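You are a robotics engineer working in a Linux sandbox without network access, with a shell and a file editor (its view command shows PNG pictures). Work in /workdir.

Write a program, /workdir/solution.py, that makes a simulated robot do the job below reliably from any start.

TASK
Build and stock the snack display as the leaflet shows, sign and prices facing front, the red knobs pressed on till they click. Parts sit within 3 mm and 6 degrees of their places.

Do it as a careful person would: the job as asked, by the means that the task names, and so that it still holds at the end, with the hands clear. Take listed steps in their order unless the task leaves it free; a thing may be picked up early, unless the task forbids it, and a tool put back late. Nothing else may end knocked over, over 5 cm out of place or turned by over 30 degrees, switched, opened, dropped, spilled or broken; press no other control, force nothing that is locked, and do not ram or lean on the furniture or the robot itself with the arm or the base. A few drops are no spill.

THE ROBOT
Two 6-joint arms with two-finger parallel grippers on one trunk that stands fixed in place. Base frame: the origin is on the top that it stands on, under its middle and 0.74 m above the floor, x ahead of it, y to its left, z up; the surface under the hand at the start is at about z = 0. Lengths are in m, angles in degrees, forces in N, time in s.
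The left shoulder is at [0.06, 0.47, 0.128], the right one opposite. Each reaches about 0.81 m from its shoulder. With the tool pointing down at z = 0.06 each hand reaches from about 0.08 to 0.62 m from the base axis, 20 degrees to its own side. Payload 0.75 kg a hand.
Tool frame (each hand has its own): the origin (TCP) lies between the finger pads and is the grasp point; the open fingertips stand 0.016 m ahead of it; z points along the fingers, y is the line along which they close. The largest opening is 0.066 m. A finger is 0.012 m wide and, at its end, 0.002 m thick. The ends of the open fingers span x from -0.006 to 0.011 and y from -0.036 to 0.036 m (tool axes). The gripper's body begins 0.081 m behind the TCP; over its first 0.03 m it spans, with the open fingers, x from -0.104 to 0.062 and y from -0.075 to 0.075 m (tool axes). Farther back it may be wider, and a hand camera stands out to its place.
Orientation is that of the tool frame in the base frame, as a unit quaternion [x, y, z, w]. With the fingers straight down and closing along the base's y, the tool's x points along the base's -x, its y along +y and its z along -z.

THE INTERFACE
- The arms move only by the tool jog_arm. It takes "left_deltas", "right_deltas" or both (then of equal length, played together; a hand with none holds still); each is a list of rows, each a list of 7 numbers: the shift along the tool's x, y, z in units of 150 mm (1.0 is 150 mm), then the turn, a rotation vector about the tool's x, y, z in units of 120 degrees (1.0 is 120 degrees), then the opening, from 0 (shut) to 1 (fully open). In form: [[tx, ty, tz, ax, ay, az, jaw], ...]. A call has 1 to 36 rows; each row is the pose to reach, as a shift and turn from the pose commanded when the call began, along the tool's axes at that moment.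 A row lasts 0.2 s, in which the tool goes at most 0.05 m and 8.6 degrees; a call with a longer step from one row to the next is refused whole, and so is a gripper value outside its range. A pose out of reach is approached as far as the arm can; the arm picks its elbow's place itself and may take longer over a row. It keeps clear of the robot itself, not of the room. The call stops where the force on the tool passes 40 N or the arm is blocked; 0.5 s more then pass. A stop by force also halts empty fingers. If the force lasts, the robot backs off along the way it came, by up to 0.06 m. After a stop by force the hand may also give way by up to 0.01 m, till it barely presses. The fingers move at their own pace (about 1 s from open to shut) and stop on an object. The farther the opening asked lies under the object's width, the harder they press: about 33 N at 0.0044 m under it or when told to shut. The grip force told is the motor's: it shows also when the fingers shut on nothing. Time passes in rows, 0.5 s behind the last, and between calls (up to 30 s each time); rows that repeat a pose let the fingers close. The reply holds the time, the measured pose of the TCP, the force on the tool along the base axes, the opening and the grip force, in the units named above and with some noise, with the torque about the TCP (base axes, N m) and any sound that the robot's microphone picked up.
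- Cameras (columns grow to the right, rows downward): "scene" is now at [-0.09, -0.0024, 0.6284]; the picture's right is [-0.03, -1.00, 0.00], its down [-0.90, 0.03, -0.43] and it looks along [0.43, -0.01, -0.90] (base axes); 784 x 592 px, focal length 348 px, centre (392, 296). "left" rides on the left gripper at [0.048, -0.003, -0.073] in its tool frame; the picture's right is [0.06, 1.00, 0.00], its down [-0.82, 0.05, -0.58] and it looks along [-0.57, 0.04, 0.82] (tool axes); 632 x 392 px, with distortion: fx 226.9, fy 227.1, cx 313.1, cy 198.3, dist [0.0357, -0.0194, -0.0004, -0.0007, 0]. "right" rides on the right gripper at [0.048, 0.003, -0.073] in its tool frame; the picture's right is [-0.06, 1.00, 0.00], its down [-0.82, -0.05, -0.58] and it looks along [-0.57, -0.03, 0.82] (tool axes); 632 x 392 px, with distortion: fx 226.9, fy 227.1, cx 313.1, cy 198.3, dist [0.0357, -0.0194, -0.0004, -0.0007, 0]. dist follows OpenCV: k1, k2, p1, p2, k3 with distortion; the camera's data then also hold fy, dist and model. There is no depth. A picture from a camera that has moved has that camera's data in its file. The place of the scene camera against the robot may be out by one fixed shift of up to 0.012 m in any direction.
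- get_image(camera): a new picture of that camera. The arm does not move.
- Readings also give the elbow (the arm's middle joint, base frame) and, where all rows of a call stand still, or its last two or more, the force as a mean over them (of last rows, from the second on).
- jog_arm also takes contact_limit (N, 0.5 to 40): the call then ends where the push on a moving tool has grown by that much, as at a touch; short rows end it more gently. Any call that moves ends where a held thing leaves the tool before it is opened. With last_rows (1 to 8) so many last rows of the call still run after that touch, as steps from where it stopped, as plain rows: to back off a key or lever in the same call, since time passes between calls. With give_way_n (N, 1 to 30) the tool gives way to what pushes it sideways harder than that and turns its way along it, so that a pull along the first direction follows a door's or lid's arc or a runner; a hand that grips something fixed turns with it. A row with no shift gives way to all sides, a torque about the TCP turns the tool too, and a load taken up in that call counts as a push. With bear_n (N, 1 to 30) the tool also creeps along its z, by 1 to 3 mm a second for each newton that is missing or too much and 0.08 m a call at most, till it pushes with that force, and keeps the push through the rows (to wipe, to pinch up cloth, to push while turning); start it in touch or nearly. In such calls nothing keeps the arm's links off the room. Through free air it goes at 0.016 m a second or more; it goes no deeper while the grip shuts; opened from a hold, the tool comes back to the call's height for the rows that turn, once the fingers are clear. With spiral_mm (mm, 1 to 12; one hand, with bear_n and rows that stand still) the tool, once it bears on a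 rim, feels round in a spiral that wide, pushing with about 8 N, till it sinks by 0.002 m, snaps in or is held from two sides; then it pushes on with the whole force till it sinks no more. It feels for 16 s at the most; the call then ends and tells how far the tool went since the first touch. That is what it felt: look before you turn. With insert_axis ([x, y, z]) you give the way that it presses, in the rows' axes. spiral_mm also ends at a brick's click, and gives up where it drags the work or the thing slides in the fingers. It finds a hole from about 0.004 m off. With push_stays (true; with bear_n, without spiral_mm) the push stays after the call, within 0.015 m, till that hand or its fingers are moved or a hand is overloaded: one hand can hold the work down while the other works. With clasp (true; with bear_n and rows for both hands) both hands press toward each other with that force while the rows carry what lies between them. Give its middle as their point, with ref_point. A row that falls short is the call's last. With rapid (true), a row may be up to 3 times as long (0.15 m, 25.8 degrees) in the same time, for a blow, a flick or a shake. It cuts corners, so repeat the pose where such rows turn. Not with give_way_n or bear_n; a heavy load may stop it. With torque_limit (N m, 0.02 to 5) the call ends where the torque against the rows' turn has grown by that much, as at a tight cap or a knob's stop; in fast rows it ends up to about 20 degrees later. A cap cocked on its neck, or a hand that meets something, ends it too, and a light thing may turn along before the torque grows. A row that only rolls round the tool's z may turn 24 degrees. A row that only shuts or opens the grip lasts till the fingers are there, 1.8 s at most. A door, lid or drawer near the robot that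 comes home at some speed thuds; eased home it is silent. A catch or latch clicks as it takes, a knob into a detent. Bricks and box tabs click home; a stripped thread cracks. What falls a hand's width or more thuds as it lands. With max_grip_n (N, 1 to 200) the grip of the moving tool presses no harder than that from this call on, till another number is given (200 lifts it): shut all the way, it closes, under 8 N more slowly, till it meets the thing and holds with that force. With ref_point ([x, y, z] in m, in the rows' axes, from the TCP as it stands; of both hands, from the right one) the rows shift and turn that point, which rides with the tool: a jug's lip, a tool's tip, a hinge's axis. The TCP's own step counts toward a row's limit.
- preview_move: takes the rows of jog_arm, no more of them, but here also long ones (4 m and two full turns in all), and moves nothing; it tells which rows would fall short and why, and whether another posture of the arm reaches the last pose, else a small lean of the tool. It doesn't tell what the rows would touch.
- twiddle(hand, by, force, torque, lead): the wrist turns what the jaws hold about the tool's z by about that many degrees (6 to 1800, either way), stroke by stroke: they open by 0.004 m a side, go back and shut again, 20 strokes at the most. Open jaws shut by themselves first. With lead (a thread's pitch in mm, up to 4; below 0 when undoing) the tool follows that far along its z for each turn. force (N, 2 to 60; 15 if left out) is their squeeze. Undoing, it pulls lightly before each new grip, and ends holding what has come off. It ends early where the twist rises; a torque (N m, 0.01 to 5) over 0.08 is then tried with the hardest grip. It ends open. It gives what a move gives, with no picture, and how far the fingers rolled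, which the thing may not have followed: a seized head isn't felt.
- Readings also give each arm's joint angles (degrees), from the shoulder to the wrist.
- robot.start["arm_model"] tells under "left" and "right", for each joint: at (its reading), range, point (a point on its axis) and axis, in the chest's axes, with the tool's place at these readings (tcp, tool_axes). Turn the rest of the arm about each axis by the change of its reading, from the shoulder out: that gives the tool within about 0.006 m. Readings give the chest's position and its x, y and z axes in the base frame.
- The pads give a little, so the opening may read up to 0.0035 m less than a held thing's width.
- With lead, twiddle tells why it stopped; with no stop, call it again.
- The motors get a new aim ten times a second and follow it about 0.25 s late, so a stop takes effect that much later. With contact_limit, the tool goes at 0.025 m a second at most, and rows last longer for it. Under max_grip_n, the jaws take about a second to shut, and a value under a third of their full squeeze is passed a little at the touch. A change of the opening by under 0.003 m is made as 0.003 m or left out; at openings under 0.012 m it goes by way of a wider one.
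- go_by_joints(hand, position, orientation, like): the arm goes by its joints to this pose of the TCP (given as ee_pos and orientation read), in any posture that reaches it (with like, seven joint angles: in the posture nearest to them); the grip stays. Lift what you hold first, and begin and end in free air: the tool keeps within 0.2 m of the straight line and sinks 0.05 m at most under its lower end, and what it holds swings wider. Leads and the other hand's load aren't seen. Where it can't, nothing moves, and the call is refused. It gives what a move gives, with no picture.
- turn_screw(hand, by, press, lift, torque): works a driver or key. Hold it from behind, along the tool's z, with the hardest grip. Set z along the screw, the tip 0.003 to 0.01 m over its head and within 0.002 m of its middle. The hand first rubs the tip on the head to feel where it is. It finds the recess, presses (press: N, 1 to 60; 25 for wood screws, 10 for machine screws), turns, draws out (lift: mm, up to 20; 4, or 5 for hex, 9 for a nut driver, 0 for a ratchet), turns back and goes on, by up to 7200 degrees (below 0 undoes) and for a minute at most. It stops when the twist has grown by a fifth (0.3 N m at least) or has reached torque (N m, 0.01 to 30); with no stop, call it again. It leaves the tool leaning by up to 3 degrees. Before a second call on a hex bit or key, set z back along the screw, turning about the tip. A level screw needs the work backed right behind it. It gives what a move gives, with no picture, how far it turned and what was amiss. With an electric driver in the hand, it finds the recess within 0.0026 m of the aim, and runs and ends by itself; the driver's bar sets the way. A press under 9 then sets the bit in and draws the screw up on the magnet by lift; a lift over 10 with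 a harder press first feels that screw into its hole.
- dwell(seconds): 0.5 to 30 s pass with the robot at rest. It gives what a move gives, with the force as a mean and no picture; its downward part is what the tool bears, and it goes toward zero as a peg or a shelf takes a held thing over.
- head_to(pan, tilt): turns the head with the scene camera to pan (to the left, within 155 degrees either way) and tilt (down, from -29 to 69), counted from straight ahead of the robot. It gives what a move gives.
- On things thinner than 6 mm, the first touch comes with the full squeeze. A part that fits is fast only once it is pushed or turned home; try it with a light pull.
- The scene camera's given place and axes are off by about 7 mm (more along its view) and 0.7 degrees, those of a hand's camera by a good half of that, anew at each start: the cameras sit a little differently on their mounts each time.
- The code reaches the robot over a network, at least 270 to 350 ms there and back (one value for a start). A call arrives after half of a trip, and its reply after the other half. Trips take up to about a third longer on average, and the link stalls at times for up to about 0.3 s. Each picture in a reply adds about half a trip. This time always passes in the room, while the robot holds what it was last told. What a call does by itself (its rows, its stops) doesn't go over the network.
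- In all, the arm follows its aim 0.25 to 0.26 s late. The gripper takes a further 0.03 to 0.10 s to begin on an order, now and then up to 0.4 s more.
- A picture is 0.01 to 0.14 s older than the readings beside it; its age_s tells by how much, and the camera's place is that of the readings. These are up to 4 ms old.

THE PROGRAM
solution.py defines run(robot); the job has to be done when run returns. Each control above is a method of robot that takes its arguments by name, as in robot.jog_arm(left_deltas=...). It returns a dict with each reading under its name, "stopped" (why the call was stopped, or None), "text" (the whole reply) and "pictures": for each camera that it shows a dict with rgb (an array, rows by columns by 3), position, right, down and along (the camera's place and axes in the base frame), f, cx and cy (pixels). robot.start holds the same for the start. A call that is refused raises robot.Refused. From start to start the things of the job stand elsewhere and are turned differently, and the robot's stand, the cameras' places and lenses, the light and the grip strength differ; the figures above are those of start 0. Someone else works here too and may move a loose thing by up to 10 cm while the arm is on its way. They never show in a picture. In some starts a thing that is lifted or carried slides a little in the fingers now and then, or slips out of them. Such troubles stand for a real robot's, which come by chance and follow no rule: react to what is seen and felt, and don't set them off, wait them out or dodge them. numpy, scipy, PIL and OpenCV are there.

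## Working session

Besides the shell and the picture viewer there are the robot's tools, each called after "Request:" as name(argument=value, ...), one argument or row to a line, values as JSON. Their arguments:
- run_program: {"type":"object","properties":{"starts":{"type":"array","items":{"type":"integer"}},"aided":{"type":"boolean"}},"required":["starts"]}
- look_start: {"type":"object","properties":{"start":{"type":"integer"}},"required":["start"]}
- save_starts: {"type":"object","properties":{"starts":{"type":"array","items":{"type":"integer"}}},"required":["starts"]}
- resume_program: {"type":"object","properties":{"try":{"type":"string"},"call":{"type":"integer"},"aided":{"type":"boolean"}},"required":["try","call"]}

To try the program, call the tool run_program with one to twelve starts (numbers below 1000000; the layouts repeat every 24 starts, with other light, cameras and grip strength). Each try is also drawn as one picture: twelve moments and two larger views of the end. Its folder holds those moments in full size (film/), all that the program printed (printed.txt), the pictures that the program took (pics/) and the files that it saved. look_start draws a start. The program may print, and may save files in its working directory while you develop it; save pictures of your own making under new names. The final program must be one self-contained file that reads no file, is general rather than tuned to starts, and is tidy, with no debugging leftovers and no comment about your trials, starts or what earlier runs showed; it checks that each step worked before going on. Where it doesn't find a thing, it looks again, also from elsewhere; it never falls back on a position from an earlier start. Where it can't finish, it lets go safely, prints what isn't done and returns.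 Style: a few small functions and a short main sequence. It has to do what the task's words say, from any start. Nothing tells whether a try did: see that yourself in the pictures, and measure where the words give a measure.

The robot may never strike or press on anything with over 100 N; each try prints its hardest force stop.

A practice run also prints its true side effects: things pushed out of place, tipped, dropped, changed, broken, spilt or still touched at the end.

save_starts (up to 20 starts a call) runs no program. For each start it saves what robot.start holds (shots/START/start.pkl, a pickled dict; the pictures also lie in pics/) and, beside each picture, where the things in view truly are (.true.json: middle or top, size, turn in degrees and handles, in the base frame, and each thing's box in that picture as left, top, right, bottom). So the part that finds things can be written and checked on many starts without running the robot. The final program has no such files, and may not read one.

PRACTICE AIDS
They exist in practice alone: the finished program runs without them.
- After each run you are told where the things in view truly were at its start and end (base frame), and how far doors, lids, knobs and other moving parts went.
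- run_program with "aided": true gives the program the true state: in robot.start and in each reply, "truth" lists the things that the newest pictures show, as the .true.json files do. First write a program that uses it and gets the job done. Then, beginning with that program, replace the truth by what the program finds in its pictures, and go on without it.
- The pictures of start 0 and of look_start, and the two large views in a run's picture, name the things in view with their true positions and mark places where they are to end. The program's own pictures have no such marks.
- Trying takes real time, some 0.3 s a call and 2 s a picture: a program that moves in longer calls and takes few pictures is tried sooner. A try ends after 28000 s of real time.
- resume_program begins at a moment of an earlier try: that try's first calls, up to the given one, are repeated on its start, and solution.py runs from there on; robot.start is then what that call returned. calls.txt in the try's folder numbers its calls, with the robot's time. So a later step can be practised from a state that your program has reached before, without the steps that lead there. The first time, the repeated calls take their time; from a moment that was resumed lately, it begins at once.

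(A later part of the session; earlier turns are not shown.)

Request:
run_program(
  starts=[24,25,26,27,28,29,30,31,32,33,34,35],
)

```text
start 24: the program ran to its end; ended at 1681 s after 835 calls; force stops 0; side effects: none; picture: runs/020_start24/film.png
truly, at the start (base frame, m): display plinth middle [0.348, -0.066, 0.018], turned -87.0 degrees; riser middle [0.176, 0.012, 0.027], turned -144.0 degrees; bag shelf middle [0.004, 0.265, 0.012], turned 115.0 degrees; pink mini bag middle [0.245, -0.288, 0.04], turned 56.0 degrees; green mini bag middle [0.335, -0.423, 0.04], turned -132.0 degrees; blue mini bag middle [0.097, -0.302, 0.04], turned 164.0 degrees; sign mast middle [0.423, -0.231, 0.104], turned -82.0 degrees; riser middle [0.082, -0.051, 0.027], turned 103.0 degrees; bag shelf middle [0.311, 0.36, 0.012], turned -77.0 degrees; pink mini bag middle [0.415, -0.43, 0.04], turned -34.0 degrees; green mini bag middle [0.154, -0.201, 0.04], turned 37.0 degrees; blue mini bag middle [0.259, -0.453, 0.04], turned 123.0 degrees; sign mast middle [0.425, -0.349, 0.104], turned -67.0 degrees; header sign middle [0.5, 0.264, 0.028], turned 81.0 degrees; pink price tag middle [0.382, -0.518, 0.016], turned 153.0 degrees; green price tag middle [0.266, -0.365, 0.016], turned 44.0 degrees
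truly, at the end (base frame, m): display plinth middle [0.348, -0.066, 0.018], turned -87.0 degrees; riser middle [0.366, 0.043, 0.049], turned -21.0 degrees; bag shelf middle [0.373, -0.064, 0.074], turned -86.0 degrees; pink mini bag middle [0.244, -0.289, 0.04], turned 56.0 degrees; green mini bag middle [0.373, -0.064, 0.11], turned 94.0 degrees; blue mini bag middle [0.328, -0.125, 0.069], turned -53.0 degrees; sign mast middle [0.421, 0.036, 0.114], turned 57.0 degrees; riser middle [0.379, -0.172, 0.049], turned -81.0 degrees; bag shelf middle [0.312, -0.068, 0.034], turned 93.0 degrees; pink mini bag middle [0.369, 0.002, 0.11], turned -87.0 degrees; green mini bag middle [0.154, -0.201, 0.04], turned 37.0 degrees; blue mini bag middle [0.286, -0.227, 0.022], turned 175.0 degrees; sign mast middle [0.432, -0.16, 0.114], turned -131.0 degrees; header sign middle [0.427, -0.061, 0.178], turned -87.0 degrees; pink price tag middle [0.382, -0.518, 0.016], turned 153.0 degrees; green price tag middle [0.266, -0.365, 0.016], turned 44.0 degrees
Trouble: the print on the pink tag is not to be seen
Trouble: the print on the pink tag is not to be seen
Trouble: the print on the pink tag is not to be seen
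Trouble: the print on the pink tag is not to be seen
Trouble: the mast does not go in
Trouble: the blue bag does not sit in its place
Trouble: the blue bag is not where it was
Trouble: the fingers shut on 0 mm, which is not the blue bag
Trouble: the blue bag does not sit in its place
Trouble: the blue bag is not where it was
Trouble: the right arm cannot reach that far
Trouble: the blue bag is not where it was
Trouble: the blue bag does not sit in its place
Trouble: the right arm was right hand out of reach, approached as far as the arm can
Trouble: the right arm was right hand out of reach, approached as far as the arm can
Trouble: the right arm was right hand out of reach, approached as far as the arm can
Trouble: the right arm was right hand out of reach, approached as far as the arm can
Not in place: upper blue bag, lower green bag, lower pink bag, lower blue bag, pink tag, green tag, blue tag

start 25: the program ran to its end; ended at 2274 s after 1129 calls; force stops 0; side effects: none; picture: runs/020_start25/film.png
truly, at the start (base frame, m): display plinth middle [0.39, 0.008, 0.018], turned -89.0 degrees; riser middle [0.173, 0.304, 0.027], turned -127.0 degrees; bag shelf middle [0.368, 0.336, 0.012], turned 93.0 degrees; pink mini bag middle [0.358, -0.31, 0.04], turned -100.0 degrees; green mini bag middle [0.225, -0.48, 0.04], turned -107.0 degrees; blue mini bag middle [0.215, 0.075, 0.04], turned -166.0 degrees; sign mast middle [0.391, -0.165, 0.104], turned -89.0 degrees; riser middle [0.072, 0.113, 0.027], turned -174.0 degrees; bag shelf middle [0.58, 0.22, 0.012], turned -105.0 degrees; pink mini bag middle [0.464, -0.288, 0.04], turned 16.0 degrees; green mini bag middle [0.064, -0.282, 0.04], turned 15.0 degrees; blue mini bag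 middle [0.185, -0.272, 0.04], turned 166.0 degrees; sign mast middle [0.44, -0.2, 0.104], turned -78.0 degrees; header sign middle [0.467, 0.365, 0.028], turned 103.0 degrees; pink price tag middle [0.368, -0.242, 0.016], turned 48.0 degrees; green price tag middle [0.321, -0.178, 0.016], turned -166.0 degrees
truly, at the end (base frame, m): display plinth middle [0.39, 0.008, 0.018], turned -89.0 degrees; riser middle [0.413, 0.116, 0.049], turned 131.0 degrees; bag shelf middle [0.413, 0.008, 0.074], turned 91.0 degrees; pink mini bag middle [0.352, 0.075, 0.07], turned 91.0 degrees; green mini bag middle [0.413, 0.009, 0.11], turned 90.0 degrees; blue mini bag middle [0.373, -0.057, 0.07], turned -89.0 degrees; sign mast middle [0.467, 0.107, 0.114], turned -76.0 degrees; riser middle [0.415, -0.099, 0.049], turned -38.0 degrees; bag shelf middle [0.354, 0.008, 0.034], turned -89.0 degrees; pink mini bag middle [0.412, 0.074, 0.11], turned -89.0 degrees; green mini bag middle [0.354, 0.008, 0.07], turned -89.0 degrees; blue mini bag middle [0.415, -0.058, 0.11], turned -89.0 degrees; sign mast middle [0.469, -0.088, 0.114], turned -46.0 degrees; header sign middle [0.468, 0.01, 0.178], turned -89.0 degrees; pink price tag middle [0.368, -0.242, 0.016], turned 48.0 degrees; green price tag middle [0.321, -0.178, 0.016], turned -166.0 degrees
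Trouble: the knob is not where it was
Trouble: the shelf does not go in
Trouble: the shelf has slipped out of the fingers
Trouble: the shelf has slipped out of the fingers
Trouble: the shelf is not where it was
Trouble: the shelf has slipped out of the fingers
Trouble: the right arm was right hand out of reach, approached as far as the arm can
Trouble: the right arm finds no free way
Trouble: the right arm finds no free way
Trouble: the right arm finds no free way
Trouble: the blue bag does not sit in its place
Trouble: the blue bag is not where it was
Trouble: the blue bag is not to be found
Trouble: the blue bag is not to be found
Trouble: the blue bag is not to be found
Trouble: the blue bag is not to be found
Trouble: the blue bag is not to be found
Trouble: the blue bag is not to be found
Not in place: lower blue bag, pink tag, green tag, blue tag

start 26: the program ran to its end; ended at 207 s after 76 calls; force stops 0; side effects: display mast1 is still touched; picture: runs/020_start26/film.png
truly, at the start (base frame, m): display plinth middle [0.269, -0.06, 0.018], turned -4.0 degrees; riser middle [0.243, 0.206, 0.027], turned -19.0 degrees; bag shelf middle [0.322, 0.232, 0.012], turned -90.0 degrees; pink mini bag middle [0.501, -0.072, 0.04], turned -100.0 degrees; green mini bag middle [0.336, -0.376, 0.04], turned 175.0 degrees; blue mini bag middle [0.528, 0.019, 0.04], turned -53.0 degrees; sign mast middle [0.443, -0.209, 0.104], turned -111.0 degrees; riser middle [0.389, 0.097, 0.027], turned 178.0 degrees; bag shelf middle [0.404, 0.259, 0.012], turned -91.0 degrees; pink mini bag middle [0.136, -0.246, 0.04], turned 104.0 degrees; green mini bag middle [0.472, -0.438, 0.04], turned -145.0 degrees; blue mini bag middle [0.212, -0.494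, 0.04], turned 85.0 degrees; sign mast middle [0.484, -0.281, 0.104], turned -79.0 degrees; header sign middle [0.526, 0.34, 0.028], turned 48.0 degrees; pink price tag middle [0.362, -0.234, 0.016], turned 151.0 degrees; green price tag middle [0.436, -0.259, 0.016], turned -77.0 degrees
truly, at the end (base frame, m): display plinth middle [0.269, -0.06, 0.018], turned -4.0 degrees; riser middle [0.243, 0.206, 0.027], turned -19.0 degrees; bag shelf middle [0.322, 0.232, 0.012], turned -90.0 degrees; pink mini bag middle [0.501, -0.072, 0.04], turned -100.0 degrees; green mini bag middle [0.336, -0.376, 0.04], turned 175.0 degrees; blue mini bag middle [0.528, 0.019, 0.04], turned -53.0 degrees; sign mast middle [0.176, 0.024, 0.114], turned 50.0 degrees; riser middle [0.389, 0.097, 0.027], turned 178.0 degrees; bag shelf middle [0.404, 0.259, 0.012], turned -91.0 degrees; pink mini bag middle [0.136, -0.246, 0.04], turned 104.0 degrees; blue mini bag middle [0.212, -0.494, 0.04], turned 85.0 degrees; sign mast middle [0.437, 0.043, 0.157], turned 69.0 degrees; header sign middle [0.526, 0.34, 0.028], turned 48.0 degrees; pink price tag middle [0.362, -0.234, 0.016], turned 151.0 degrees; green price tag middle [0.436, -0.259, 0.016], turned -77.0 degrees; blue price tag middle [0.226, -0.319, 0.016], turned 158.0 degrees
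  r = _umath_linalg.det(a, signature=signature)
Trouble: SVD did not converge
Trouble: SVD did not converge
Trouble: SVD did not converge
Trouble: SVD did not converge
Trouble: SVD did not converge
Trouble: SVD did not converge
Trouble: SVD did not converge
Trouble: SVD did not converge
Trouble: SVD did not converge
Trouble: SVD did not converge
Trouble: SVD did not converge
Trouble: SVD did not converge
~~^^^^^^^^^^^^^^^^^^^^^^^^
    raise LinAlgError("SVD did not converge")
numpy.linalg.LinAlgError: SVD did not converge

start 27: the program ran to its end; ended at 1268 s after 654 calls; force stops 0; side effects: none; picture: runs/020_start27/film.png
truly, at the start (base frame, m): display plinth middle [0.387, 0.062, 0.018], turned -100.0 degrees; riser middle [0.201, 0.075, 0.027], turned 141.0 degrees; bag shelf middle [0.326, 0.359, 0.012], turned -92.0 degrees; pink mini bag middle [0.178, -0.201, 0.04], turned -143.0 degrees; green mini bag middle [0.215, -0.321, 0.04], turned 75.0 degrees; blue mini bag middle [0.262, -0.417, 0.04], turned 99.0 degrees; sign mast middle [0.491, -0.168, 0.104], turned -61.0 degrees; riser middle [0.474, 0.253, 0.027], turned -90.0 degrees; bag shelf middle [0.394, 0.373, 0.012], turned -92.0 degrees; pink mini bag middle [0.475, -0.264, 0.04], turned -94.0 degrees; green mini bag middle [0.385, -0.144, 0.04], turned -143.0 degrees; blue mini bag middle [0.31, -0.272, 0.04], turned 43.0 degrees; sign mast middle [0.413, -0.202, 0.104], turned -59.0 degrees; header sign middle [0.588, 0.368, 0.028], turned -45.0 degrees; pink price tag middle [0.195, -0.13, 0.016], turned 55.0 degrees; green price tag middle [0.345, -0.355, 0.016], turned -44.0 degrees
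truly, at the end (base frame, m): display plinth middle [0.386, 0.062, 0.018], turned -100.0 degrees; riser middle [0.392, -0.048, 0.049], turned -124.0 degrees; bag shelf middle [0.411, 0.058, 0.074], turned 80.0 degrees; pink mini bag middle [0.463, 0.094, 0.059], turned -100.0 degrees; green mini bag middle [0.215, -0.321, 0.04], turned 75.0 degrees; blue mini bag middle [0.262, -0.417, 0.04], turned 99.0 degrees; sign mast middle [0.447, -0.047, 0.114], turned 49.0 degrees; riser middle [0.428, 0.165, 0.049], turned -69.0 degrees; bag shelf middle [0.351, 0.069, 0.034], turned 80.0 degrees; pink mini bag middle [0.372, 0.133, 0.064], turned -100.0 degrees; green mini bag middle [0.411, 0.059, 0.11], turned -100.0 degrees; blue mini bag middle [0.31, -0.272, 0.04], turned 43.0 degrees; sign mast middle [0.48, 0.146, 0.114], turned -116.0 degrees; header sign middle [0.463, 0.05, 0.178], turned -100.0 degrees; pink price tag middle [0.195, -0.13, 0.016], turned 55.0 degrees; green price tag middle [0.345, -0.355, 0.016], turned -44.0 degrees
Trouble: the pink bag does not sit in its place
Trouble: the pink bag does not sit in its place
Trouble: no hand can take the pink bag
Trouble: no hand can take the pink bag
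Trouble: no hand can take the pink bag
Trouble: no hand can take the pink bag
Trouble: no hand can take the pink bag
Trouble: the pink bag is not where it was
Not in place: upper pink bag, upper blue bag, lower green bag, lower pink bag, lower blue bag, pink tag, green tag, blue tag

start 28: the program ran to its end; ended at 1090 s after 502 calls; force stops 0; side effects: none; picture: runs/020_start28/film.png
truly, at the start (base frame, m): display plinth middle [0.321, 0.014, 0.018], turned 91.0 degrees; riser middle [-0.014, 0.2, 0.027], turned 104.0 degrees; bag shelf middle [0.289, 0.29, 0.012], turned -89.0 degrees; pink mini bag middle [0.024, -0.287, 0.04], turned 159.0 degrees; green mini bag middle [0.175, -0.244, 0.04], turned 162.0 degrees; blue mini bag middle [0.246, -0.466, 0.04], turned 89.0 degrees; sign mast middle [0.382, -0.239, 0.104], turned -115.0 degrees; riser middle [0.138, 0.047, 0.027], turned 63.0 degrees; bag shelf middle [0.385, 0.334, 0.012], turned 99.0 degrees; pink mini bag middle [0.268, -0.303, 0.04], turned 162.0 degrees; green mini bag middle [0.378, -0.319, 0.04], turned 178.0 degrees; blue mini bag middle [0.158, -0.081, 0.04], turned 103.0 degrees; sign mast middle [0.327, -0.221, 0.104], turned -105.0 degrees; header sign middle [0.546, 0.221, 0.028], turned 97.0 degrees; pink price tag middle [0.095, -0.232, 0.016], turned -7.0 degrees; green price tag middle [0.09, -0.021, 0.016], turned 113.0 degrees
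truly, at the end (base frame, m): display plinth middle [0.321, 0.014, 0.018], turned 91.0 degrees; riser middle [-0.014, 0.2, 0.027], turned 104.0 degrees; bag shelf middle [0.289, 0.29, 0.012], turned -89.0 degrees; pink mini bag middle [0.024, -0.287, 0.04], turned 159.0 degrees; green mini bag middle [0.175, -0.244, 0.04], turned 162.0 degrees; blue mini bag middle [0.246, -0.466, 0.04], turned 89.0 degrees; sign mast middle [0.24, 0.125, 0.114], turned -98.0 degrees; riser middle [0.133, 0.043, 0.027], turned 61.0 degrees; bag shelf middle [0.385, 0.334, 0.012], turned 99.0 degrees; pink mini bag middle [0.268, -0.303, 0.04], turned 162.0 degrees; green mini bag middle [0.378, -0.319, 0.04], turned 178.0 degrees; blue mini bag middle [0.158, -0.081, 0.04], turned 103.0 degrees; sign mast middle [0.219, -0.187, 0.022], turned -151.0 degrees; header sign middle [0.234, 0.023, 0.11], turned -92.0 degrees; pink price tag middle [0.095, -0.232, 0.016], turned -7.0 degrees; green price tag middle [0.09, -0.021, 0.016], turned 113.0 degrees
Trouble: the header does not sit in its place
Trouble: the header does not go in
Trouble: the header does not sit in its place
Trouble: the header does not sit in its place
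Trouble: the header is not to be found
Trouble: the header is not to be found
Trouble: the header is not to be found
Trouble: the header is not to be found
Not in place: header, left knob, right knob, left riser, right riser, lower shelf, upper shelf, upper green bag, upper pink bag, upper blue bag, lower green bag, lower pink bag, lower blue bag, pink tag, green tag, blue tag

start 29: the program ran to its end; ended at 588 s after 273 calls; force stops 0; side effects: none; picture: runs/020_start29/film.png
truly, at the start (base frame, m): display plinth middle [0.277, 0.057, 0.018], turned -80.0 degrees; riser middle [0.081, 0.29, 0.027], turned 139.0 degrees; bag shelf middle [0.227, 0.367, 0.012], turned -91.0 degrees; pink mini bag middle [0.345, -0.39, 0.04], turned -135.0 degrees; green mini bag middle [0.23, -0.303, 0.04], turned 80.0 degrees; blue mini bag middle [0.374, -0.278, 0.04], turned 176.0 degrees; sign mast middle [0.308, -0.127, 0.104], turned -108.0 degrees; riser middle [0.029, 0.115, 0.027], turned 176.0 degrees; bag shelf middle [0.327, 0.402, 0.012], turned -88.0 degrees; pink mini bag middle [0.135, -0.177, 0.04], turned -105.0 degrees; green mini bag middle [0.023, -0.25, 0.04], turned -94.0 degrees; blue mini bag middle [0.271, -0.404, 0.04], turned 55.0 degrees; sign mast middle [0.318, -0.177, 0.104], turned -111.0 degrees; header sign middle [0.478, 0.261, 0.028], turned -113.0 degrees; pink price tag middle [0.094, 0.037, 0.016], turned -33.0 degrees; green price tag middle [0.193, -0.184, 0.016], turned -84.0 degrees
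truly, at the end (base frame, m): display plinth middle [0.277, 0.057, 0.018], turned -80.0 degrees; riser middle [0.081, 0.29, 0.027], turned 139.0 degrees; bag shelf middle [0.227, 0.367, 0.012], turned -91.0 degrees; pink mini bag middle [0.345, -0.39, 0.04], turned -135.0 degrees; green mini bag middle [0.23, -0.303, 0.04], turned 80.0 degrees; blue mini bag middle [0.374, -0.278, 0.04], turned 176.0 degrees; sign mast middle [0.337, 0.167, 0.114], turned -112.0 degrees; riser middle [0.029, 0.115, 0.027], turned 176.0 degrees; bag shelf middle [0.327, 0.402, 0.012], turned -88.0 degrees; pink mini bag middle [0.135, -0.177, 0.04], turned -105.0 degrees; green mini bag middle [0.023, -0.25, 0.04], turned -94.0 degrees; blue mini bag middle [0.271, -0.404, 0.04], turned 55.0 degrees; sign mast middle [0.371, -0.026, 0.114], turned -132.0 degrees; header sign middle [0.355, 0.07, 0.178], turned -80.0 degrees; pink price tag middle [0.094, 0.037, 0.016], turned -33.0 degrees; green price tag middle [0.193, -0.184, 0.016], turned -84.0 degrees
Trouble: the plinth is not to be seen
Trouble: the left arm was left hand out of reach, approached as far as the arm can
Trouble: the left arm was left hand out of reach, approached as far as the arm can
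Trouble: the left arm was left hand out of reach, approached as far as the arm can
Trouble: the left arm was left hand out of reach, approached as far as the arm can
Trouble: the left arm was left hand out of reach, approached as far as the arm can
Trouble: the left arm was left hand out of reach, approached as far as the arm can
Trouble: the left arm was left hand out of reach, approached as far as the arm can
Trouble: the left arm was left hand out of reach, approached as far as the arm can
Trouble: the left arm was left hand out of reach, approached as far as the arm can
Not in place: right knob, left riser, right riser, lower shelf, upper shelf, upper green bag, upper pink bag, upper blue bag, lower green bag, lower pink bag, lower blue bag, pink tag, green tag, blue tag

start 30: the program ran to its end; ended at 1061 s after 472 calls; force stops 0; side effects: none; picture: runs/020_start30/film.png
truly, at the start (base frame, m): display plinth middle [0.335, 0.017, 0.018], turned -88.0 degrees; riser middle [0.035, 0.114, 0.027], turned -40.0 degrees; bag shelf middle [0.27, 0.323, 0.012], turned -88.0 degrees; pink mini bag middle [0.336, -0.269, 0.04], turned -123.0 degrees; green mini bag middle [0.03, -0.266, 0.04], turned 89.0 degrees; blue mini bag middle [0.246, -0.194, 0.04], turned 143.0 degrees; sign mast middle [0.336, -0.153, 0.104], turned -89.0 degrees; riser middle [0.15, -0.061, 0.027], turned 129.0 degrees; bag shelf middle [0.367, 0.309, 0.012], turned -87.0 degrees; pink mini bag middle [0.094, -0.318, 0.04], turned -94.0 degrees; green mini bag middle [0.183, -0.351, 0.04], turned 48.0 degrees; blue mini bag middle [0.094, -0.176, 0.04], turned 32.0 degrees; sign mast middle [0.417, -0.19, 0.104], turned -96.0 degrees; header sign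 middle [0.524, 0.256, 0.028], turned 34.0 degrees; pink price tag middle [0.283, -0.439, 0.016], turned 39.0 degrees; green price tag middle [0.175, 0.111, 0.016], turned 92.0 degrees
truly, at the end (base frame, m): display plinth middle [0.335, 0.017, 0.018], turned -88.0 degrees; riser middle [0.035, 0.114, 0.027], turned -40.0 degrees; bag shelf middle [0.27, 0.323, 0.012], turned -88.0 degrees; pink mini bag middle [0.336, -0.269, 0.04], turned -123.0 degrees; green mini bag middle [0.03, -0.266, 0.04], turned 89.0 degrees; blue mini bag middle [0.238, -0.201, 0.04], turned 127.0 degrees; sign mast middle [0.21, -0.114, 0.01], turned -147.0 degrees; riser middle [0.15, -0.062, 0.027], turned 129.0 degrees; bag shelf middle [0.367, 0.309, 0.012], turned -87.0 degrees; pink mini bag middle [0.094, -0.318, 0.04], turned -94.0 degrees; green mini bag middle [0.183, -0.351, 0.04], turned 48.0 degrees; blue mini bag middle [0.094, -0.176, 0.04], turned 32.0 degrees; sign mast middle [0.409, 0.119, 0.114], turned -90.0 degrees; header sign middle [0.524, 0.256, 0.028], turned 34.0 degrees; pink price tag middle [0.283, -0.439, 0.016], turned 39.0 degrees; green price tag middle [0.175, 0.111, 0.016], turned 92.0 degrees
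Trouble: the mast is not to be found
Trouble: the mast is not to be found
Trouble: the mast is not to be found
Trouble: the mast is not to be found
Trouble: the mast is not to be found
Trouble: the mast is not to be found
Trouble: the mast is not to be found
Trouble: the mast is not to be found
Not in place: right mast, header, left knob, right knob, left riser, right riser, lower shelf, upper shelf, upper green bag, upper pink bag, upper blue bag, lower green bag, lower pink bag, lower blue bag, pink tag, green tag, blue tag

start 31: the program ran to its end; ended at 1148 s after 506 calls; force stops 0; side effects: none; picture: runs/020_start31/film.png
truly, at the start (base frame, m): display plinth middle [0.415, 0.09, 0.018], turned -178.0 degrees; riser middle [0.187, 0.16, 0.027], turned 61.0 degrees; bag shelf middle [0.332, 0.361, 0.012], turned -92.0 degrees; pink mini bag middle [0.175, 0.03, 0.04], turned -152.0 degrees; green mini bag middle [0.301, -0.383, 0.04], turned 116.0 degrees; blue mini bag middle [0.338, -0.092, 0.04], turned 71.0 degrees; sign mast middle [0.417, -0.096, 0.104], turned -83.0 degrees; riser middle [0.224, 0.227, 0.027], turned 175.0 degrees; bag shelf middle [0.424, 0.353, 0.012], turned -91.0 degrees; pink mini bag middle [0.447, -0.4, 0.04], turned -67.0 degrees; green mini bag middle [0.479, -0.271, 0.04], turned -68.0 degrees; blue mini bag middle [0.245, -0.029, 0.04], turned -77.0 degrees; sign mast middle [0.361, -0.181, 0.104], turned -112.0 degrees; header sign middle [0.543, 0.357, 0.028], turned 90.0 degrees; pink price tag middle [0.074, -0.109, 0.016], turned -33.0 degrees; green price tag middle [0.107, 0.034, 0.016], turned -161.0 degrees
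truly, at the end (base frame, m): display plinth middle [0.415, 0.09, 0.018], turned -178.0 degrees; riser middle [0.308, 0.062, 0.049], turned -134.0 degrees; bag shelf middle [0.415, 0.065, 0.074], turned 2.0 degrees; pink mini bag middle [0.175, 0.03, 0.04], turned -152.0 degrees; green mini bag middle [0.409, -0.018, 0.035], turned 177.0 degrees; blue mini bag middle [0.338, -0.092, 0.04], turned 71.0 degrees; sign mast middle [0.515, 0.015, 0.114], turned -7.0 degrees; bag shelf middle [0.414, 0.125, 0.034], turned 2.0 degrees; pink mini bag middle [0.447, -0.4, 0.04], turned -67.0 degrees; green mini bag middle [0.416, -0.055, 0.013], turned -176.0 degrees; blue mini bag middle [0.245, -0.029, 0.04], turned -77.0 degrees; sign mast middle [0.32, 0.008, 0.114], turned -96.0 degrees; header sign middle [0.418, 0.012, 0.178], turned -178.0 degrees; pink price tag middle [0.074, -0.109, 0.016], turned -33.0 degrees; green price tag middle [0.107, 0.034, 0.016], turned -161.0 degrees; blue price tag middle [0.28, -0.223, 0.016], turned -175.0 degrees
Trouble: the green bag does not sit in its place
Trouble: the green bag does not sit in its place
Trouble: the green bag is not where it was
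Trouble: the green bag is not where it was
Trouble: the green bag is not where it was
Trouble: the right arm cannot reach that far
Trouble: the green bag is not where it was
Trouble: the green bag does not sit in its place
Not in place: upper green bag, upper pink bag, upper blue bag, lower green bag, lower pink bag, lower blue bag, pink tag, green tag, blue tag

start 32: the program ran to its end; ended at 1784 s after 843 calls; force stops 0; side effects: none; picture: runs/020_start32/film.png
truly, at the start (base frame, m): display plinth middle [0.292, 0.036, 0.018], turned 13.0 degrees; riser middle [0.157, 0.23, 0.027], turned -1.0 degrees; bag shelf middle [0.265, 0.308, 0.012], turned -91.0 degrees; pink mini bag middle [0.346, -0.332, 0.04], turned -15.0 degrees; green mini bag middle [0.34, -0.458, 0.04], turned -42.0 degrees; blue mini bag middle [0.51, 0.0, 0.04], turned -60.0 degrees; sign mast middle [0.372, -0.136, 0.104], turned -106.0 degrees; riser middle [0.514, 0.294, 0.027], turned 172.0 degrees; bag shelf middle [0.342, 0.308, 0.012], turned -90.0 degrees; pink mini bag middle [0.24, -0.352, 0.04], turned -68.0 degrees; green mini bag middle [0.199, -0.211, 0.04], turned 52.0 degrees; blue mini bag middle [0.042, -0.203, 0.04], turned 180.0 degrees; sign mast middle [0.35, -0.276, 0.104], turned -71.0 degrees; header sign middle [0.48, 0.387, 0.028], turned -20.0 degrees; pink price tag middle [0.418, -0.308, 0.016], turned -58.0 degrees; green price tag middle [0.14, -0.162, 0.016], turned -135.0 degrees
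truly, at the end (base frame, m): display plinth middle [0.292, 0.036, 0.018], turned 13.0 degrees; riser middle [0.391, 0.083, 0.049], turned -110.0 degrees; bag shelf middle [0.287, 0.059, 0.074], turned -167.0 degrees; pink mini bag middle [0.223, 0.045, 0.11], turned -167.0 degrees; green mini bag middle [0.286, 0.059, 0.11], turned -167.0 degrees; blue mini bag middle [0.351, 0.074, 0.11], turned 13.0 degrees; sign mast middle [0.37, 0.134, 0.114], turned -139.0 degrees; riser middle [0.181, 0.035, 0.049], turned -99.0 degrees; bag shelf middle [0.3, 0.0, 0.034], turned -167.0 degrees; pink mini bag middle [0.237, -0.015, 0.07], turned -167.0 degrees; green mini bag middle [0.301, 0.0, 0.07], turned 14.0 degrees; blue mini bag middle [0.369, 0.016, 0.076], turned 13.0 degrees; sign mast middle [0.179, 0.09, 0.114], turned -60.0 degrees; header sign middle [0.274, 0.112, 0.178], turned 13.0 degrees; pink price tag middle [0.418, -0.308, 0.016], turned -58.0 degrees; green price tag middle [0.14, -0.162, 0.016], turned -135.0 degrees
Trouble: the pink tag is not where it was
Trouble: the shelf has slipped out of the fingers
Trouble: the blue bag has slipped out of the fingers
Trouble: the blue bag is not to be found
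Trouble: the blue bag is not to be found
Trouble: the blue bag is not to be found
Trouble: the blue bag is not to be found
Trouble: the blue bag is not to be found
Trouble: the blue bag is not to be found
Trouble: the blue bag is not to be found
Not in place: lower blue bag, pink tag, green tag, blue tag

start 33: the program ran to its end; ended at 1320 s after 654 calls; force stops 0; side effects: none; picture: runs/020_start33/film.png
truly, at the start (base frame, m): display plinth middle [0.359, 0.072, 0.018], turned -91.0 degrees; riser middle [0.164, 0.288, 0.027], turned -64.0 degrees; bag shelf middle [0.318, 0.401, 0.012], turned -86.0 degrees; pink mini bag middle [0.322, -0.352, 0.04], turned -80.0 degrees; green mini bag middle [0.096, 0.022, 0.04], turned -82.0 degrees; blue mini bag middle [0.238, -0.257, 0.04], turned -76.0 degrees; sign mast middle [0.43, -0.103, 0.104], turned -95.0 degrees; riser middle [0.464, 0.318, 0.027], turned 145.0 degrees; bag shelf middle [0.402, 0.378, 0.012], turned -90.0 degrees; pink mini bag middle [0.355, -0.442, 0.04], turned -10.0 degrees; green mini bag middle [0.126, -0.105, 0.04], turned -55.0 degrees; blue mini bag middle [0.44, -0.394, 0.04], turned 117.0 degrees; sign mast middle [0.415, -0.216, 0.104], turned -66.0 degrees; header sign middle [0.612, 0.399, 0.028], turned 91.0 degrees; pink price tag middle [0.269, -0.115, 0.016], turned -48.0 degrees; green price tag middle [0.169, 0.224, 0.016], turned 73.0 degrees
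truly, at the end (base frame, m): display plinth middle [0.359, 0.072, 0.018], turned -91.0 degrees; riser middle [0.38, -0.036, 0.049], turned 143.0 degrees; bag shelf middle [0.382, 0.071, 0.074], turned 89.0 degrees; pink mini bag middle [0.384, 0.137, 0.11], turned 89.0 degrees; green mini bag middle [0.382, 0.072, 0.11], turned 89.0 degrees; blue mini bag middle [0.38, 0.006, 0.11], turned 89.0 degrees; sign mast middle [0.44, 0.168, 0.114], turned -114.0 degrees; bag shelf middle [0.323, 0.073, 0.034], turned 89.0 degrees; pink mini bag middle [0.324, 0.14, 0.07], turned -91.0 degrees; green mini bag middle [0.323, 0.074, 0.07], turned 88.0 degrees; blue mini bag middle [0.322, 0.007, 0.07], turned -91.0 degrees; sign mast middle [0.435, -0.028, 0.114], turned 67.0 degrees; header sign middle [0.438, 0.07, 0.178], turned -91.0 degrees; pink price tag middle [0.279, 0.14, 0.026], turned -91.0 degrees; green price tag middle [0.278, 0.074, 0.026], turned -91.0 degrees; blue price tag middle [0.276, 0.008, 0.026], turned -91.0 degrees
Trouble: the left arm was left hand out of reach, approached as far as the arm can
The display is built and stocked.

start 34: the program ran to its end; ended at 1986 s after 905 calls; force stops 0; side effects: none; picture: runs/020_start34/film.png
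truly, at the start (base frame, m): display plinth middle [0.362, -0.012, 0.018], turned -93.0 degrees; riser middle [0.189, 0.213, 0.027], turned -75.0 degrees; bag shelf middle [0.312, 0.319, 0.012], turned 88.0 degrees; pink mini bag middle [0.24, -0.446, 0.04], turned -59.0 degrees; green mini bag middle [0.437, -0.34, 0.04], turned -69.0 degrees; blue mini bag middle [0.07, -0.19, 0.04], turned 119.0 degrees; sign mast middle [0.426, -0.219, 0.104], turned -122.0 degrees; riser middle [0.217, 0.067, 0.027], turned -122.0 degrees; bag shelf middle [0.414, 0.355, 0.012], turned -90.0 degrees; pink mini bag middle [0.268, -0.269, 0.04], turned -107.0 degrees; green mini bag middle [0.512, 0.14, 0.04], turned 53.0 degrees; blue mini bag middle [0.358, -0.258, 0.04], turned 13.0 degrees; sign mast middle [0.456, -0.274, 0.104], turned -74.0 degrees; header sign middle [0.555, 0.351, 0.028], turned 148.0 degrees; pink price tag middle [0.405, -0.466, 0.016], turned -168.0 degrees; green price tag middle [0.37, -0.311, 0.016], turned 131.0 degrees
truly, at the end (base frame, m): display plinth middle [0.362, -0.012, 0.018], turned -93.0 degrees; riser middle [0.379, -0.122, 0.049], turned 102.0 degrees; bag shelf middle [0.386, -0.014, 0.074], turned -93.0 degrees; pink mini bag middle [0.24, -0.446, 0.04], turned -59.0 degrees; green mini bag middle [0.386, -0.014, 0.11], turned -93.0 degrees; blue mini bag middle [0.07, -0.19, 0.04], turned 119.0 degrees; sign mast middle [0.445, 0.081, 0.114], turned -5.0 degrees; riser middle [0.391, 0.094, 0.049], turned 25.0 degrees; bag shelf middle [0.326, -0.01, 0.034], turned 87.0 degrees; pink mini bag middle [0.355, 0.025, 0.072], turned -1.0 degrees; green mini bag middle [0.326, -0.03, 0.074], turned 87.0 degrees; blue mini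 bag middle [0.383, -0.079, 0.11], turned -93.0 degrees; sign mast middle [0.433, -0.115, 0.114], turned 78.0 degrees; header sign middle [0.44, -0.017, 0.178], turned -93.0 degrees; pink price tag middle [0.405, -0.466, 0.016], turned -168.0 degrees; green price tag middle [0.37, -0.311, 0.016], turned 131.0 degrees
Trouble: the left arm cannot reach that far
Trouble: the left arm cannot reach that far
Trouble: the right arm was right hand out of reach, approached as far as the arm can
Trouble: the green bag does not sit in its place
Trouble: the green bag is not to be found
Trouble: the green bag is not to be found
Trouble: the green bag is not to be found
Trouble: the green bag is not where it was
Trouble: the green bag is not to be found
Trouble: the green bag is not to be found
Trouble: the green bag is not to be found
Not in place: lower green bag, lower pink bag, lower blue bag, pink tag, green tag, blue tag

start 35: the program ran to its end; ended at 1120 s after 546 calls; force stops 0; side effects: none; picture: runs/020_start35/film.png
truly, at the start (base frame, m): display plinth middle [0.427, 0.1, 0.018], turned -179.0 degrees; riser middle [0.232, 0.275, 0.027], turned -33.0 degrees; bag shelf middle [0.328, 0.51, 0.012], turned -88.0 degrees; pink mini bag middle [0.296, -0.122, 0.04], turned 55.0 degrees; green mini bag middle [0.438, -0.417, 0.04], turned 34.0 degrees; blue mini bag middle [0.249, 0.007, 0.04], turned 114.0 degrees; sign mast middle [0.4, -0.185, 0.104], turned -72.0 degrees; riser middle [0.498, 0.271, 0.027], turned 56.0 degrees; bag shelf middle [0.414, 0.342, 0.012], turned -92.0 degrees; pink mini bag middle [0.141, -0.336, 0.04], turned 9.0 degrees; green mini bag middle [0.187, -0.192, 0.04], turned 74.0 degrees; blue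 mini bag middle [0.315, -0.045, 0.04], turned -160.0 degrees; sign mast middle [0.4, -0.081, 0.104], turned -110.0 degrees; header sign middle [0.607, 0.327, 0.028], turned -93.0 degrees; pink price tag middle [0.321, -0.201, 0.016], turned -117.0 degrees; green price tag middle [0.463, -0.079, 0.016], turned -137.0 degrees
truly, at the end (base frame, m): display plinth middle [0.427, 0.1, 0.018], turned -179.0 degrees; riser middle [0.319, 0.074, 0.049], turned 118.0 degrees; bag shelf middle [0.427, 0.076, 0.074], turned 1.0 degrees; pink mini bag middle [0.494, 0.077, 0.11], turned 1.0 degrees; green mini bag middle [0.432, 0.017, 0.035], turned -179.0 degrees; blue mini bag middle [0.249, 0.007, 0.04], turned 114.0 degrees; sign mast middle [0.33, 0.02, 0.114], turned -68.0 degrees; bag shelf middle [0.427, 0.135, 0.034], turned 1.0 degrees; pink mini bag middle [0.141, -0.336, 0.04], turned 9.0 degrees; green mini bag middle [0.427, 0.076, 0.11], turned -179.0 degrees; blue mini bag middle [0.361, 0.074, 0.11], turned 1.0 degrees; sign mast middle [0.526, 0.023, 0.114], turned -92.0 degrees; header sign middle [0.428, 0.022, 0.178], turned -179.0 degrees; pink price tag middle [0.321, -0.201, 0.016], turned -117.0 degrees; green price tag middle [0.463, -0.079, 0.016], turned -137.0 degrees; blue price tag middle [0.332, -0.321, 0.016], turned -127.0 degrees
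Trouble: the green bag does not sit in its place
Trouble: the green bag is not where it was
Trouble: no hand can take the green bag
Trouble: no hand can take the green bag
Trouble: no hand can take the green bag
Trouble: no hand can take the green bag
Trouble: no hand can take the green bag
Trouble: no hand can take the green bag
Trouble: no hand can take the green bag
Trouble: no hand can take the green bag
Not in place: lower green bag, lower pink bag, lower blue bag, pink tag, green tag, blue tag
```

```bash
cd /workdir
for s in 27 31 35; do echo "--- $s"; n=$(grep -n "does not sit" runs/020_start$s/log.txt | head -1 | cut -d: -f1); head -$n runs/020_start$s/log.txt | grep -v vote | tac | sed '/pick /q' | tac | cut -c1-5,13-175; done
```

```text
--- 27
 529 pick pink bag [219. -89.  40.] left w52@0,75 lean30 cost2.7
 530    grip 66.0 -> 65.5 0.0 tool moved [-0.7  0.3 -0. ]
 532    look pink_bag:ok(e0.55 p0.71 s7 n231 d2.1/0.2)
 535    approached [ 0.5 -0.3  1.2  0.   0.3 -0.1] in 3
 536    grip 0.0 -> 46.8 5.4 tool moved [0.2 0.2 0.5]
 538    look pink_bag:ok(e0.60 p0.58 s8 n207 d3.2/0.8)
 538    in hand [ 0.6 -2.2  0.1 -0.7 -0.3 -0.2]
 538 insert [ 4.5  4.5 11.6 16.5 -7.5  0. ]
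 541    look plinth:ok(e0.87 p0.83 s7 n154 d1.6/0.3) shelf:ok(e0.72 p0.86 s4 n179 d2.3/0.4) pink_bag:ok(e0.58 p0.61 s0 n206 d0.5/0.4)
 541    probed [-15.6, 13.7, 172.6, 18.8, -9.1, 0.4] F [0.6, -0.5, -0.5] came over
 542    probed [4.5, 3.7, 20.5, 16.4, -7.6, -0.2] F [-2.9, 3.0, -0.5] lined up False
 544    look plinth:ok(e0.88 p0.88 s1 n222 d0.6/0.1) shelf:ok(e0.75 p1.00 s1 n131 d0.2/0.2) pink_bag:ok(e0.58 p0.62 s0 n206 d0.3/0.3)
 544    probed [4.6, 4.4, 11.3, 17.0, -7.6, 0.7] F [-2.5, 3.6, -1.4] lined up True
 550    look plinth:ok(e0.90 p0.86 s0 n259 d0.3/0.0) shelf:ok(e0.83 p0.98 s16 n155 d1.6/0.4) pink_bag:NO(e0.40 p0.53 s11 n205 d2.7/0.8)
 550    roll [2.6,1.8,7.4] [0.8,1.8,3.3] [-2.7,-0.5,-0.4] [-2.4,0.8,-2.7] [-2.2,2.7,-4.7]
 550    probed [-3.6, -13.9, -14.8, -13.5, 0.9, -0.1] F [-3.3, 4.8, 1.4] rolled False
 552    look plinth:ok(e0.85 p0.79 s0 n187 d0.5/0.1) shelf:ok(e0.74 p1.00 s2 n148 d0.7/0.2) pink_bag:ok(e0.59 p0.45 s27 n171 d3.0/0.1)
 552    probed [3.1, 4.9, 13.7, 16.6, -7.6, -0.1] F [-2.6, 4.0, -1.5] lined up False
 554    look plinth:ok(e0.85 p0.75 s0 n183 d0.2/0.1) shelf:ok(e0.73 p1.00 s0 n145 d0.2/0.1) pink_bag:ok(e0.59 p0.44 s0 n172 d0.5/0.1)
 554    probed [4.5, 3.7, 12.9, 16.5, -7.4, 0.3] F [-2.5, 3.2, -0.6] lined up True
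 560    look plinth:ok(e0.92 p0.79 s0 n247 d0.3/0.1) shelf:ok(e0.62 p1.00 s9 n119 d0.5/1.0) pink_bag:okW(e0.82 p0.90 s2 n184 d2.7/0.2)
 560    roll [2.8,2.6,7.3] [-1.2,0.6,2.3] [-2.5,-0.9,-2.3] [-3.1,-0.5,-6.0] [-1.9,-0.3,-9.4]
 560    probed [-2.0, -2.9, -11.6, -0.2, 0.3, -0.2] F [-3.0, 3.5, -0.7] rolled True
 561    probed [0.6, 3.1, -14.3, 0.7, -0.0, -0.2] F [0.7, -1.2, 1.7] sunk True
 561 leave; in hand [ 0.7 13.7 -8.9 12.4 -0.8 -0.3]
 562    grip 64.0 -> 63.8 0.0 tool moved [-0.   0.7 -1.9]
 564    look plinth:ok(e0.89 p0.83 s1 n249 d0.4/0.1) pink_bag:NO(e0.45 p0.00 s16 n153 d15.2/5.6)
 566    look plinth:ok(e0.90 p0.70 s0 n239 d0.5/0.1) pink_bag:NO(e0.56 p0.00 s5 n152 d1.8/6.3)
 568    look plinth:ok(e0.94 p0.94 s1 n105 d0.2/0.2) pink_bag:okW(e0.64 p0.26 s17 n143 d30.5/9.1)
 568    sits [  2.6  -6.8 -29.4  -7.5  -4.3  -2.5] False
 568 TROUBLE in leave : the pink bag does not sit in its place
--- 31
 300 pick green bag [169. -61.  40.] left w52@0,76 lean-20 cost1.0
 301    grip 66.0 -> 65.6 0.0 tool moved [-0.2 -0.1 -0.4]
 304    look green_bag:ok(e0.90 p0.99 s3 n237 d1.5/0.2)
 306    approached [-0.3  1.   0.8  0.   0.1  0.1] in 2
 307    grip 0.0 -> 46.8 2.8 tool moved [-0.   0.   1.6]
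 309    look green_bag:ok(e0.66 p0.78 s13 n219 d2.4/1.1)
 309    in hand [ 2.2  0.  -0.9 -0.7 -0.6 -0.3]
 309 insert [-4.5  4.5 11.6 16.5  7.5  0. ]
 311    look plinth:unseen shelf:ok(e0.91 p1.00 s5 n448 d1.2/0.6) green_bag:ok(e0.68 p0.68 s2 n220 d0.8/0.5)
 311    probed [-1.6, 3.8, 30.6, 18.7, 8.2, -0.1] F [-2.3, 2.9, -1.7] came over
 312    probed [-4.7, 3.9, 16.8, 16.6, 7.1, 0.1] F [-4.0, 3.4, -1.7] lined up False
 314    look plinth:unseen shelf:ok(e0.87 p0.99 s0 n579 d0.2/0.1) green_bag:ok(e0.68 p0.69 s1 n220 d0.5/0.2)
 314    probed [-2.9, 3.9, 11.7, 16.4, 7.6, 0.0] F [-4.4, 3.2, -1.1] lined up True
 320    look plinth:ok(e0.91 p0.92 s1 n35 d0.3/0.1) shelf:ok(e0.83 p1.00 s5 n721 d0.2/0.6) green_bag:okW(e0.77 p1.00 s8 n181 d4.8/1.0)
 320    roll [-3.2,3.6,7.6] [-2.3,0.2,3.6] [-1.9,-1.0,1.3] [-2.4,-0.4,0.0] [-2.8,1.1,-2.0]
 320    probed [-4.1, 5.2, -4.0, 0.6, 0.9, 0.7] F [-3.7, 4.3, 1.5] rolled True
 321    probed [-2.8, 4.0, -10.7, 1.2, 0.4, 0.5] F [3.1, -3.4, 6.4] sunk True
 321 leave; in hand [ 1.   3.7 -3.1 -0.8 -0.3 -0.1]
 322    reply {'heard': 'thud'}
 322    grip 66.0 -> 65.6 0.0 tool moved [ 0.   0.1 -0. ]
 324    look plinth:ok(e0.81 p0.94 s1 n46 d0.5/0.1) green_bag:NO(e0.45 p0.25 s19 n201 d19.5/3.6)
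 326    look plinth:ok(e0.83 p0.93 s1 n47 d0.5/0.1) green_bag:NO(e0.37 p0.38 s5 n163 d9.0/4.9)
 329    look plinth:ok(e0.79 p0.79 s1 n239 d0.9/0.2) green_bag:NO(e0.51 p0.00 s11 n158 d5.8/6.6)
 329 TROUBLE in leave : the green bag does not sit in its place
--- 35
 384 pick green bag [222. -82.  40.] left w52@0,76 lean-20 cost0.9
 385    grip 66.0 -> 65.5 0.1 tool moved [-0.3 -0.3 -1.3]
 387    look green_bag:ok(e0.87 p0.98 s8 n238 d2.2/0.1)
 391    approached [ 0.9  0.2  1.7  0.2  0.2 -0.1] in 4
 392    grip 0.0 -> 48.0 8.3 tool moved [-0.1 -0.1  0.1]
 394    look green_bag:ok(e0.63 p0.72 s9 n222 d1.7/0.8)
 394    in hand [ 1.4  1.   1.3 -0.5 -0.2  0.1]
 394 insert [-4.5  4.5 11.6 16.5  7.5  0. ]
 396    look plinth:unseen shelf:ok(e0.84 p1.00 s3 n622 d0.4/0.6) green_bag:ok(e0.63 p0.71 s1 n219 d0.5/0.3)
 396    probed [-5.3, 7.1, 28.9, 19.3, 8.1, -0.4] F [2.1, -1.6, 0.2] came over
 397    probed [-3.0, 3.4, 19.1, 16.3, 7.5, 0.1] F [-4.4, 3.0, -1.0] lined up False
 399    look plinth:unseen shelf:ok(e0.89 p0.94 s3 n709 d0.6/0.2) green_bag:ok(e0.64 p0.72 s0 n217 d0.3/0.3)
 399    probed [-3.9, 3.6, 11.3, 16.3, 7.5, 0.0] F [-4.9, 4.4, -1.3] lined up True
 405    look plinth:ok(e0.88 p0.96 s3 n45 d0.7/0.2) shelf:NO(e0.76 p0.97 s144 n725 d1.8/2.6) green_bag:okW(e0.71 p0.96 s5 n182 d2.9/1.0)
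 405    roll [-2.8,3.6,7.8] [-0.7,-0.9,3.3] [0.3,-2.3,1.8] [0.2,-1.1,0.1] [0.1,1.7,-3.0]
 405    probed [-0.4, 4.1, -3.3, 0.9, 0.0, 0.2] F [-6.3, 5.1, 2.3] rolled True
 406    probed [-1.2, 4.4, -13.3, 0.6, 0.4, 0.2] F [2.0, -5.1, 7.9] sunk True
 406 leave; in hand [ 0.7  4.   0.8 -0.8 -0.4  0.1]
 407    reply {'heard': 'thud'}
 407    grip 66.0 -> 65.9 0.1 tool moved [-0.1  1.7 -2.7]
 409    look plinth:ok(e0.87 p0.93 s1 n52 d0.3/0.1) green_bag:NO(e0.29 p0.43 s30 n188 d16.9/5.7)
 411    look plinth:ok(e0.88 p0.92 s0 n49 d0.1/0.1) green_bag:NO(e0.31 p0.37 s6 n138 d7.1/6.1)
 414    look plinth:ok(e0.79 p0.78 s1 n233 d0.7/0.1) green_bag:ok(e0.58 p0.34 s4 n136 d5.9/5.8)
 414    sits [-1.   0.7  5.7 -2.7  4.9  1.5] False
 414 TROUBLE in leave : the green bag does not sit in its place
```

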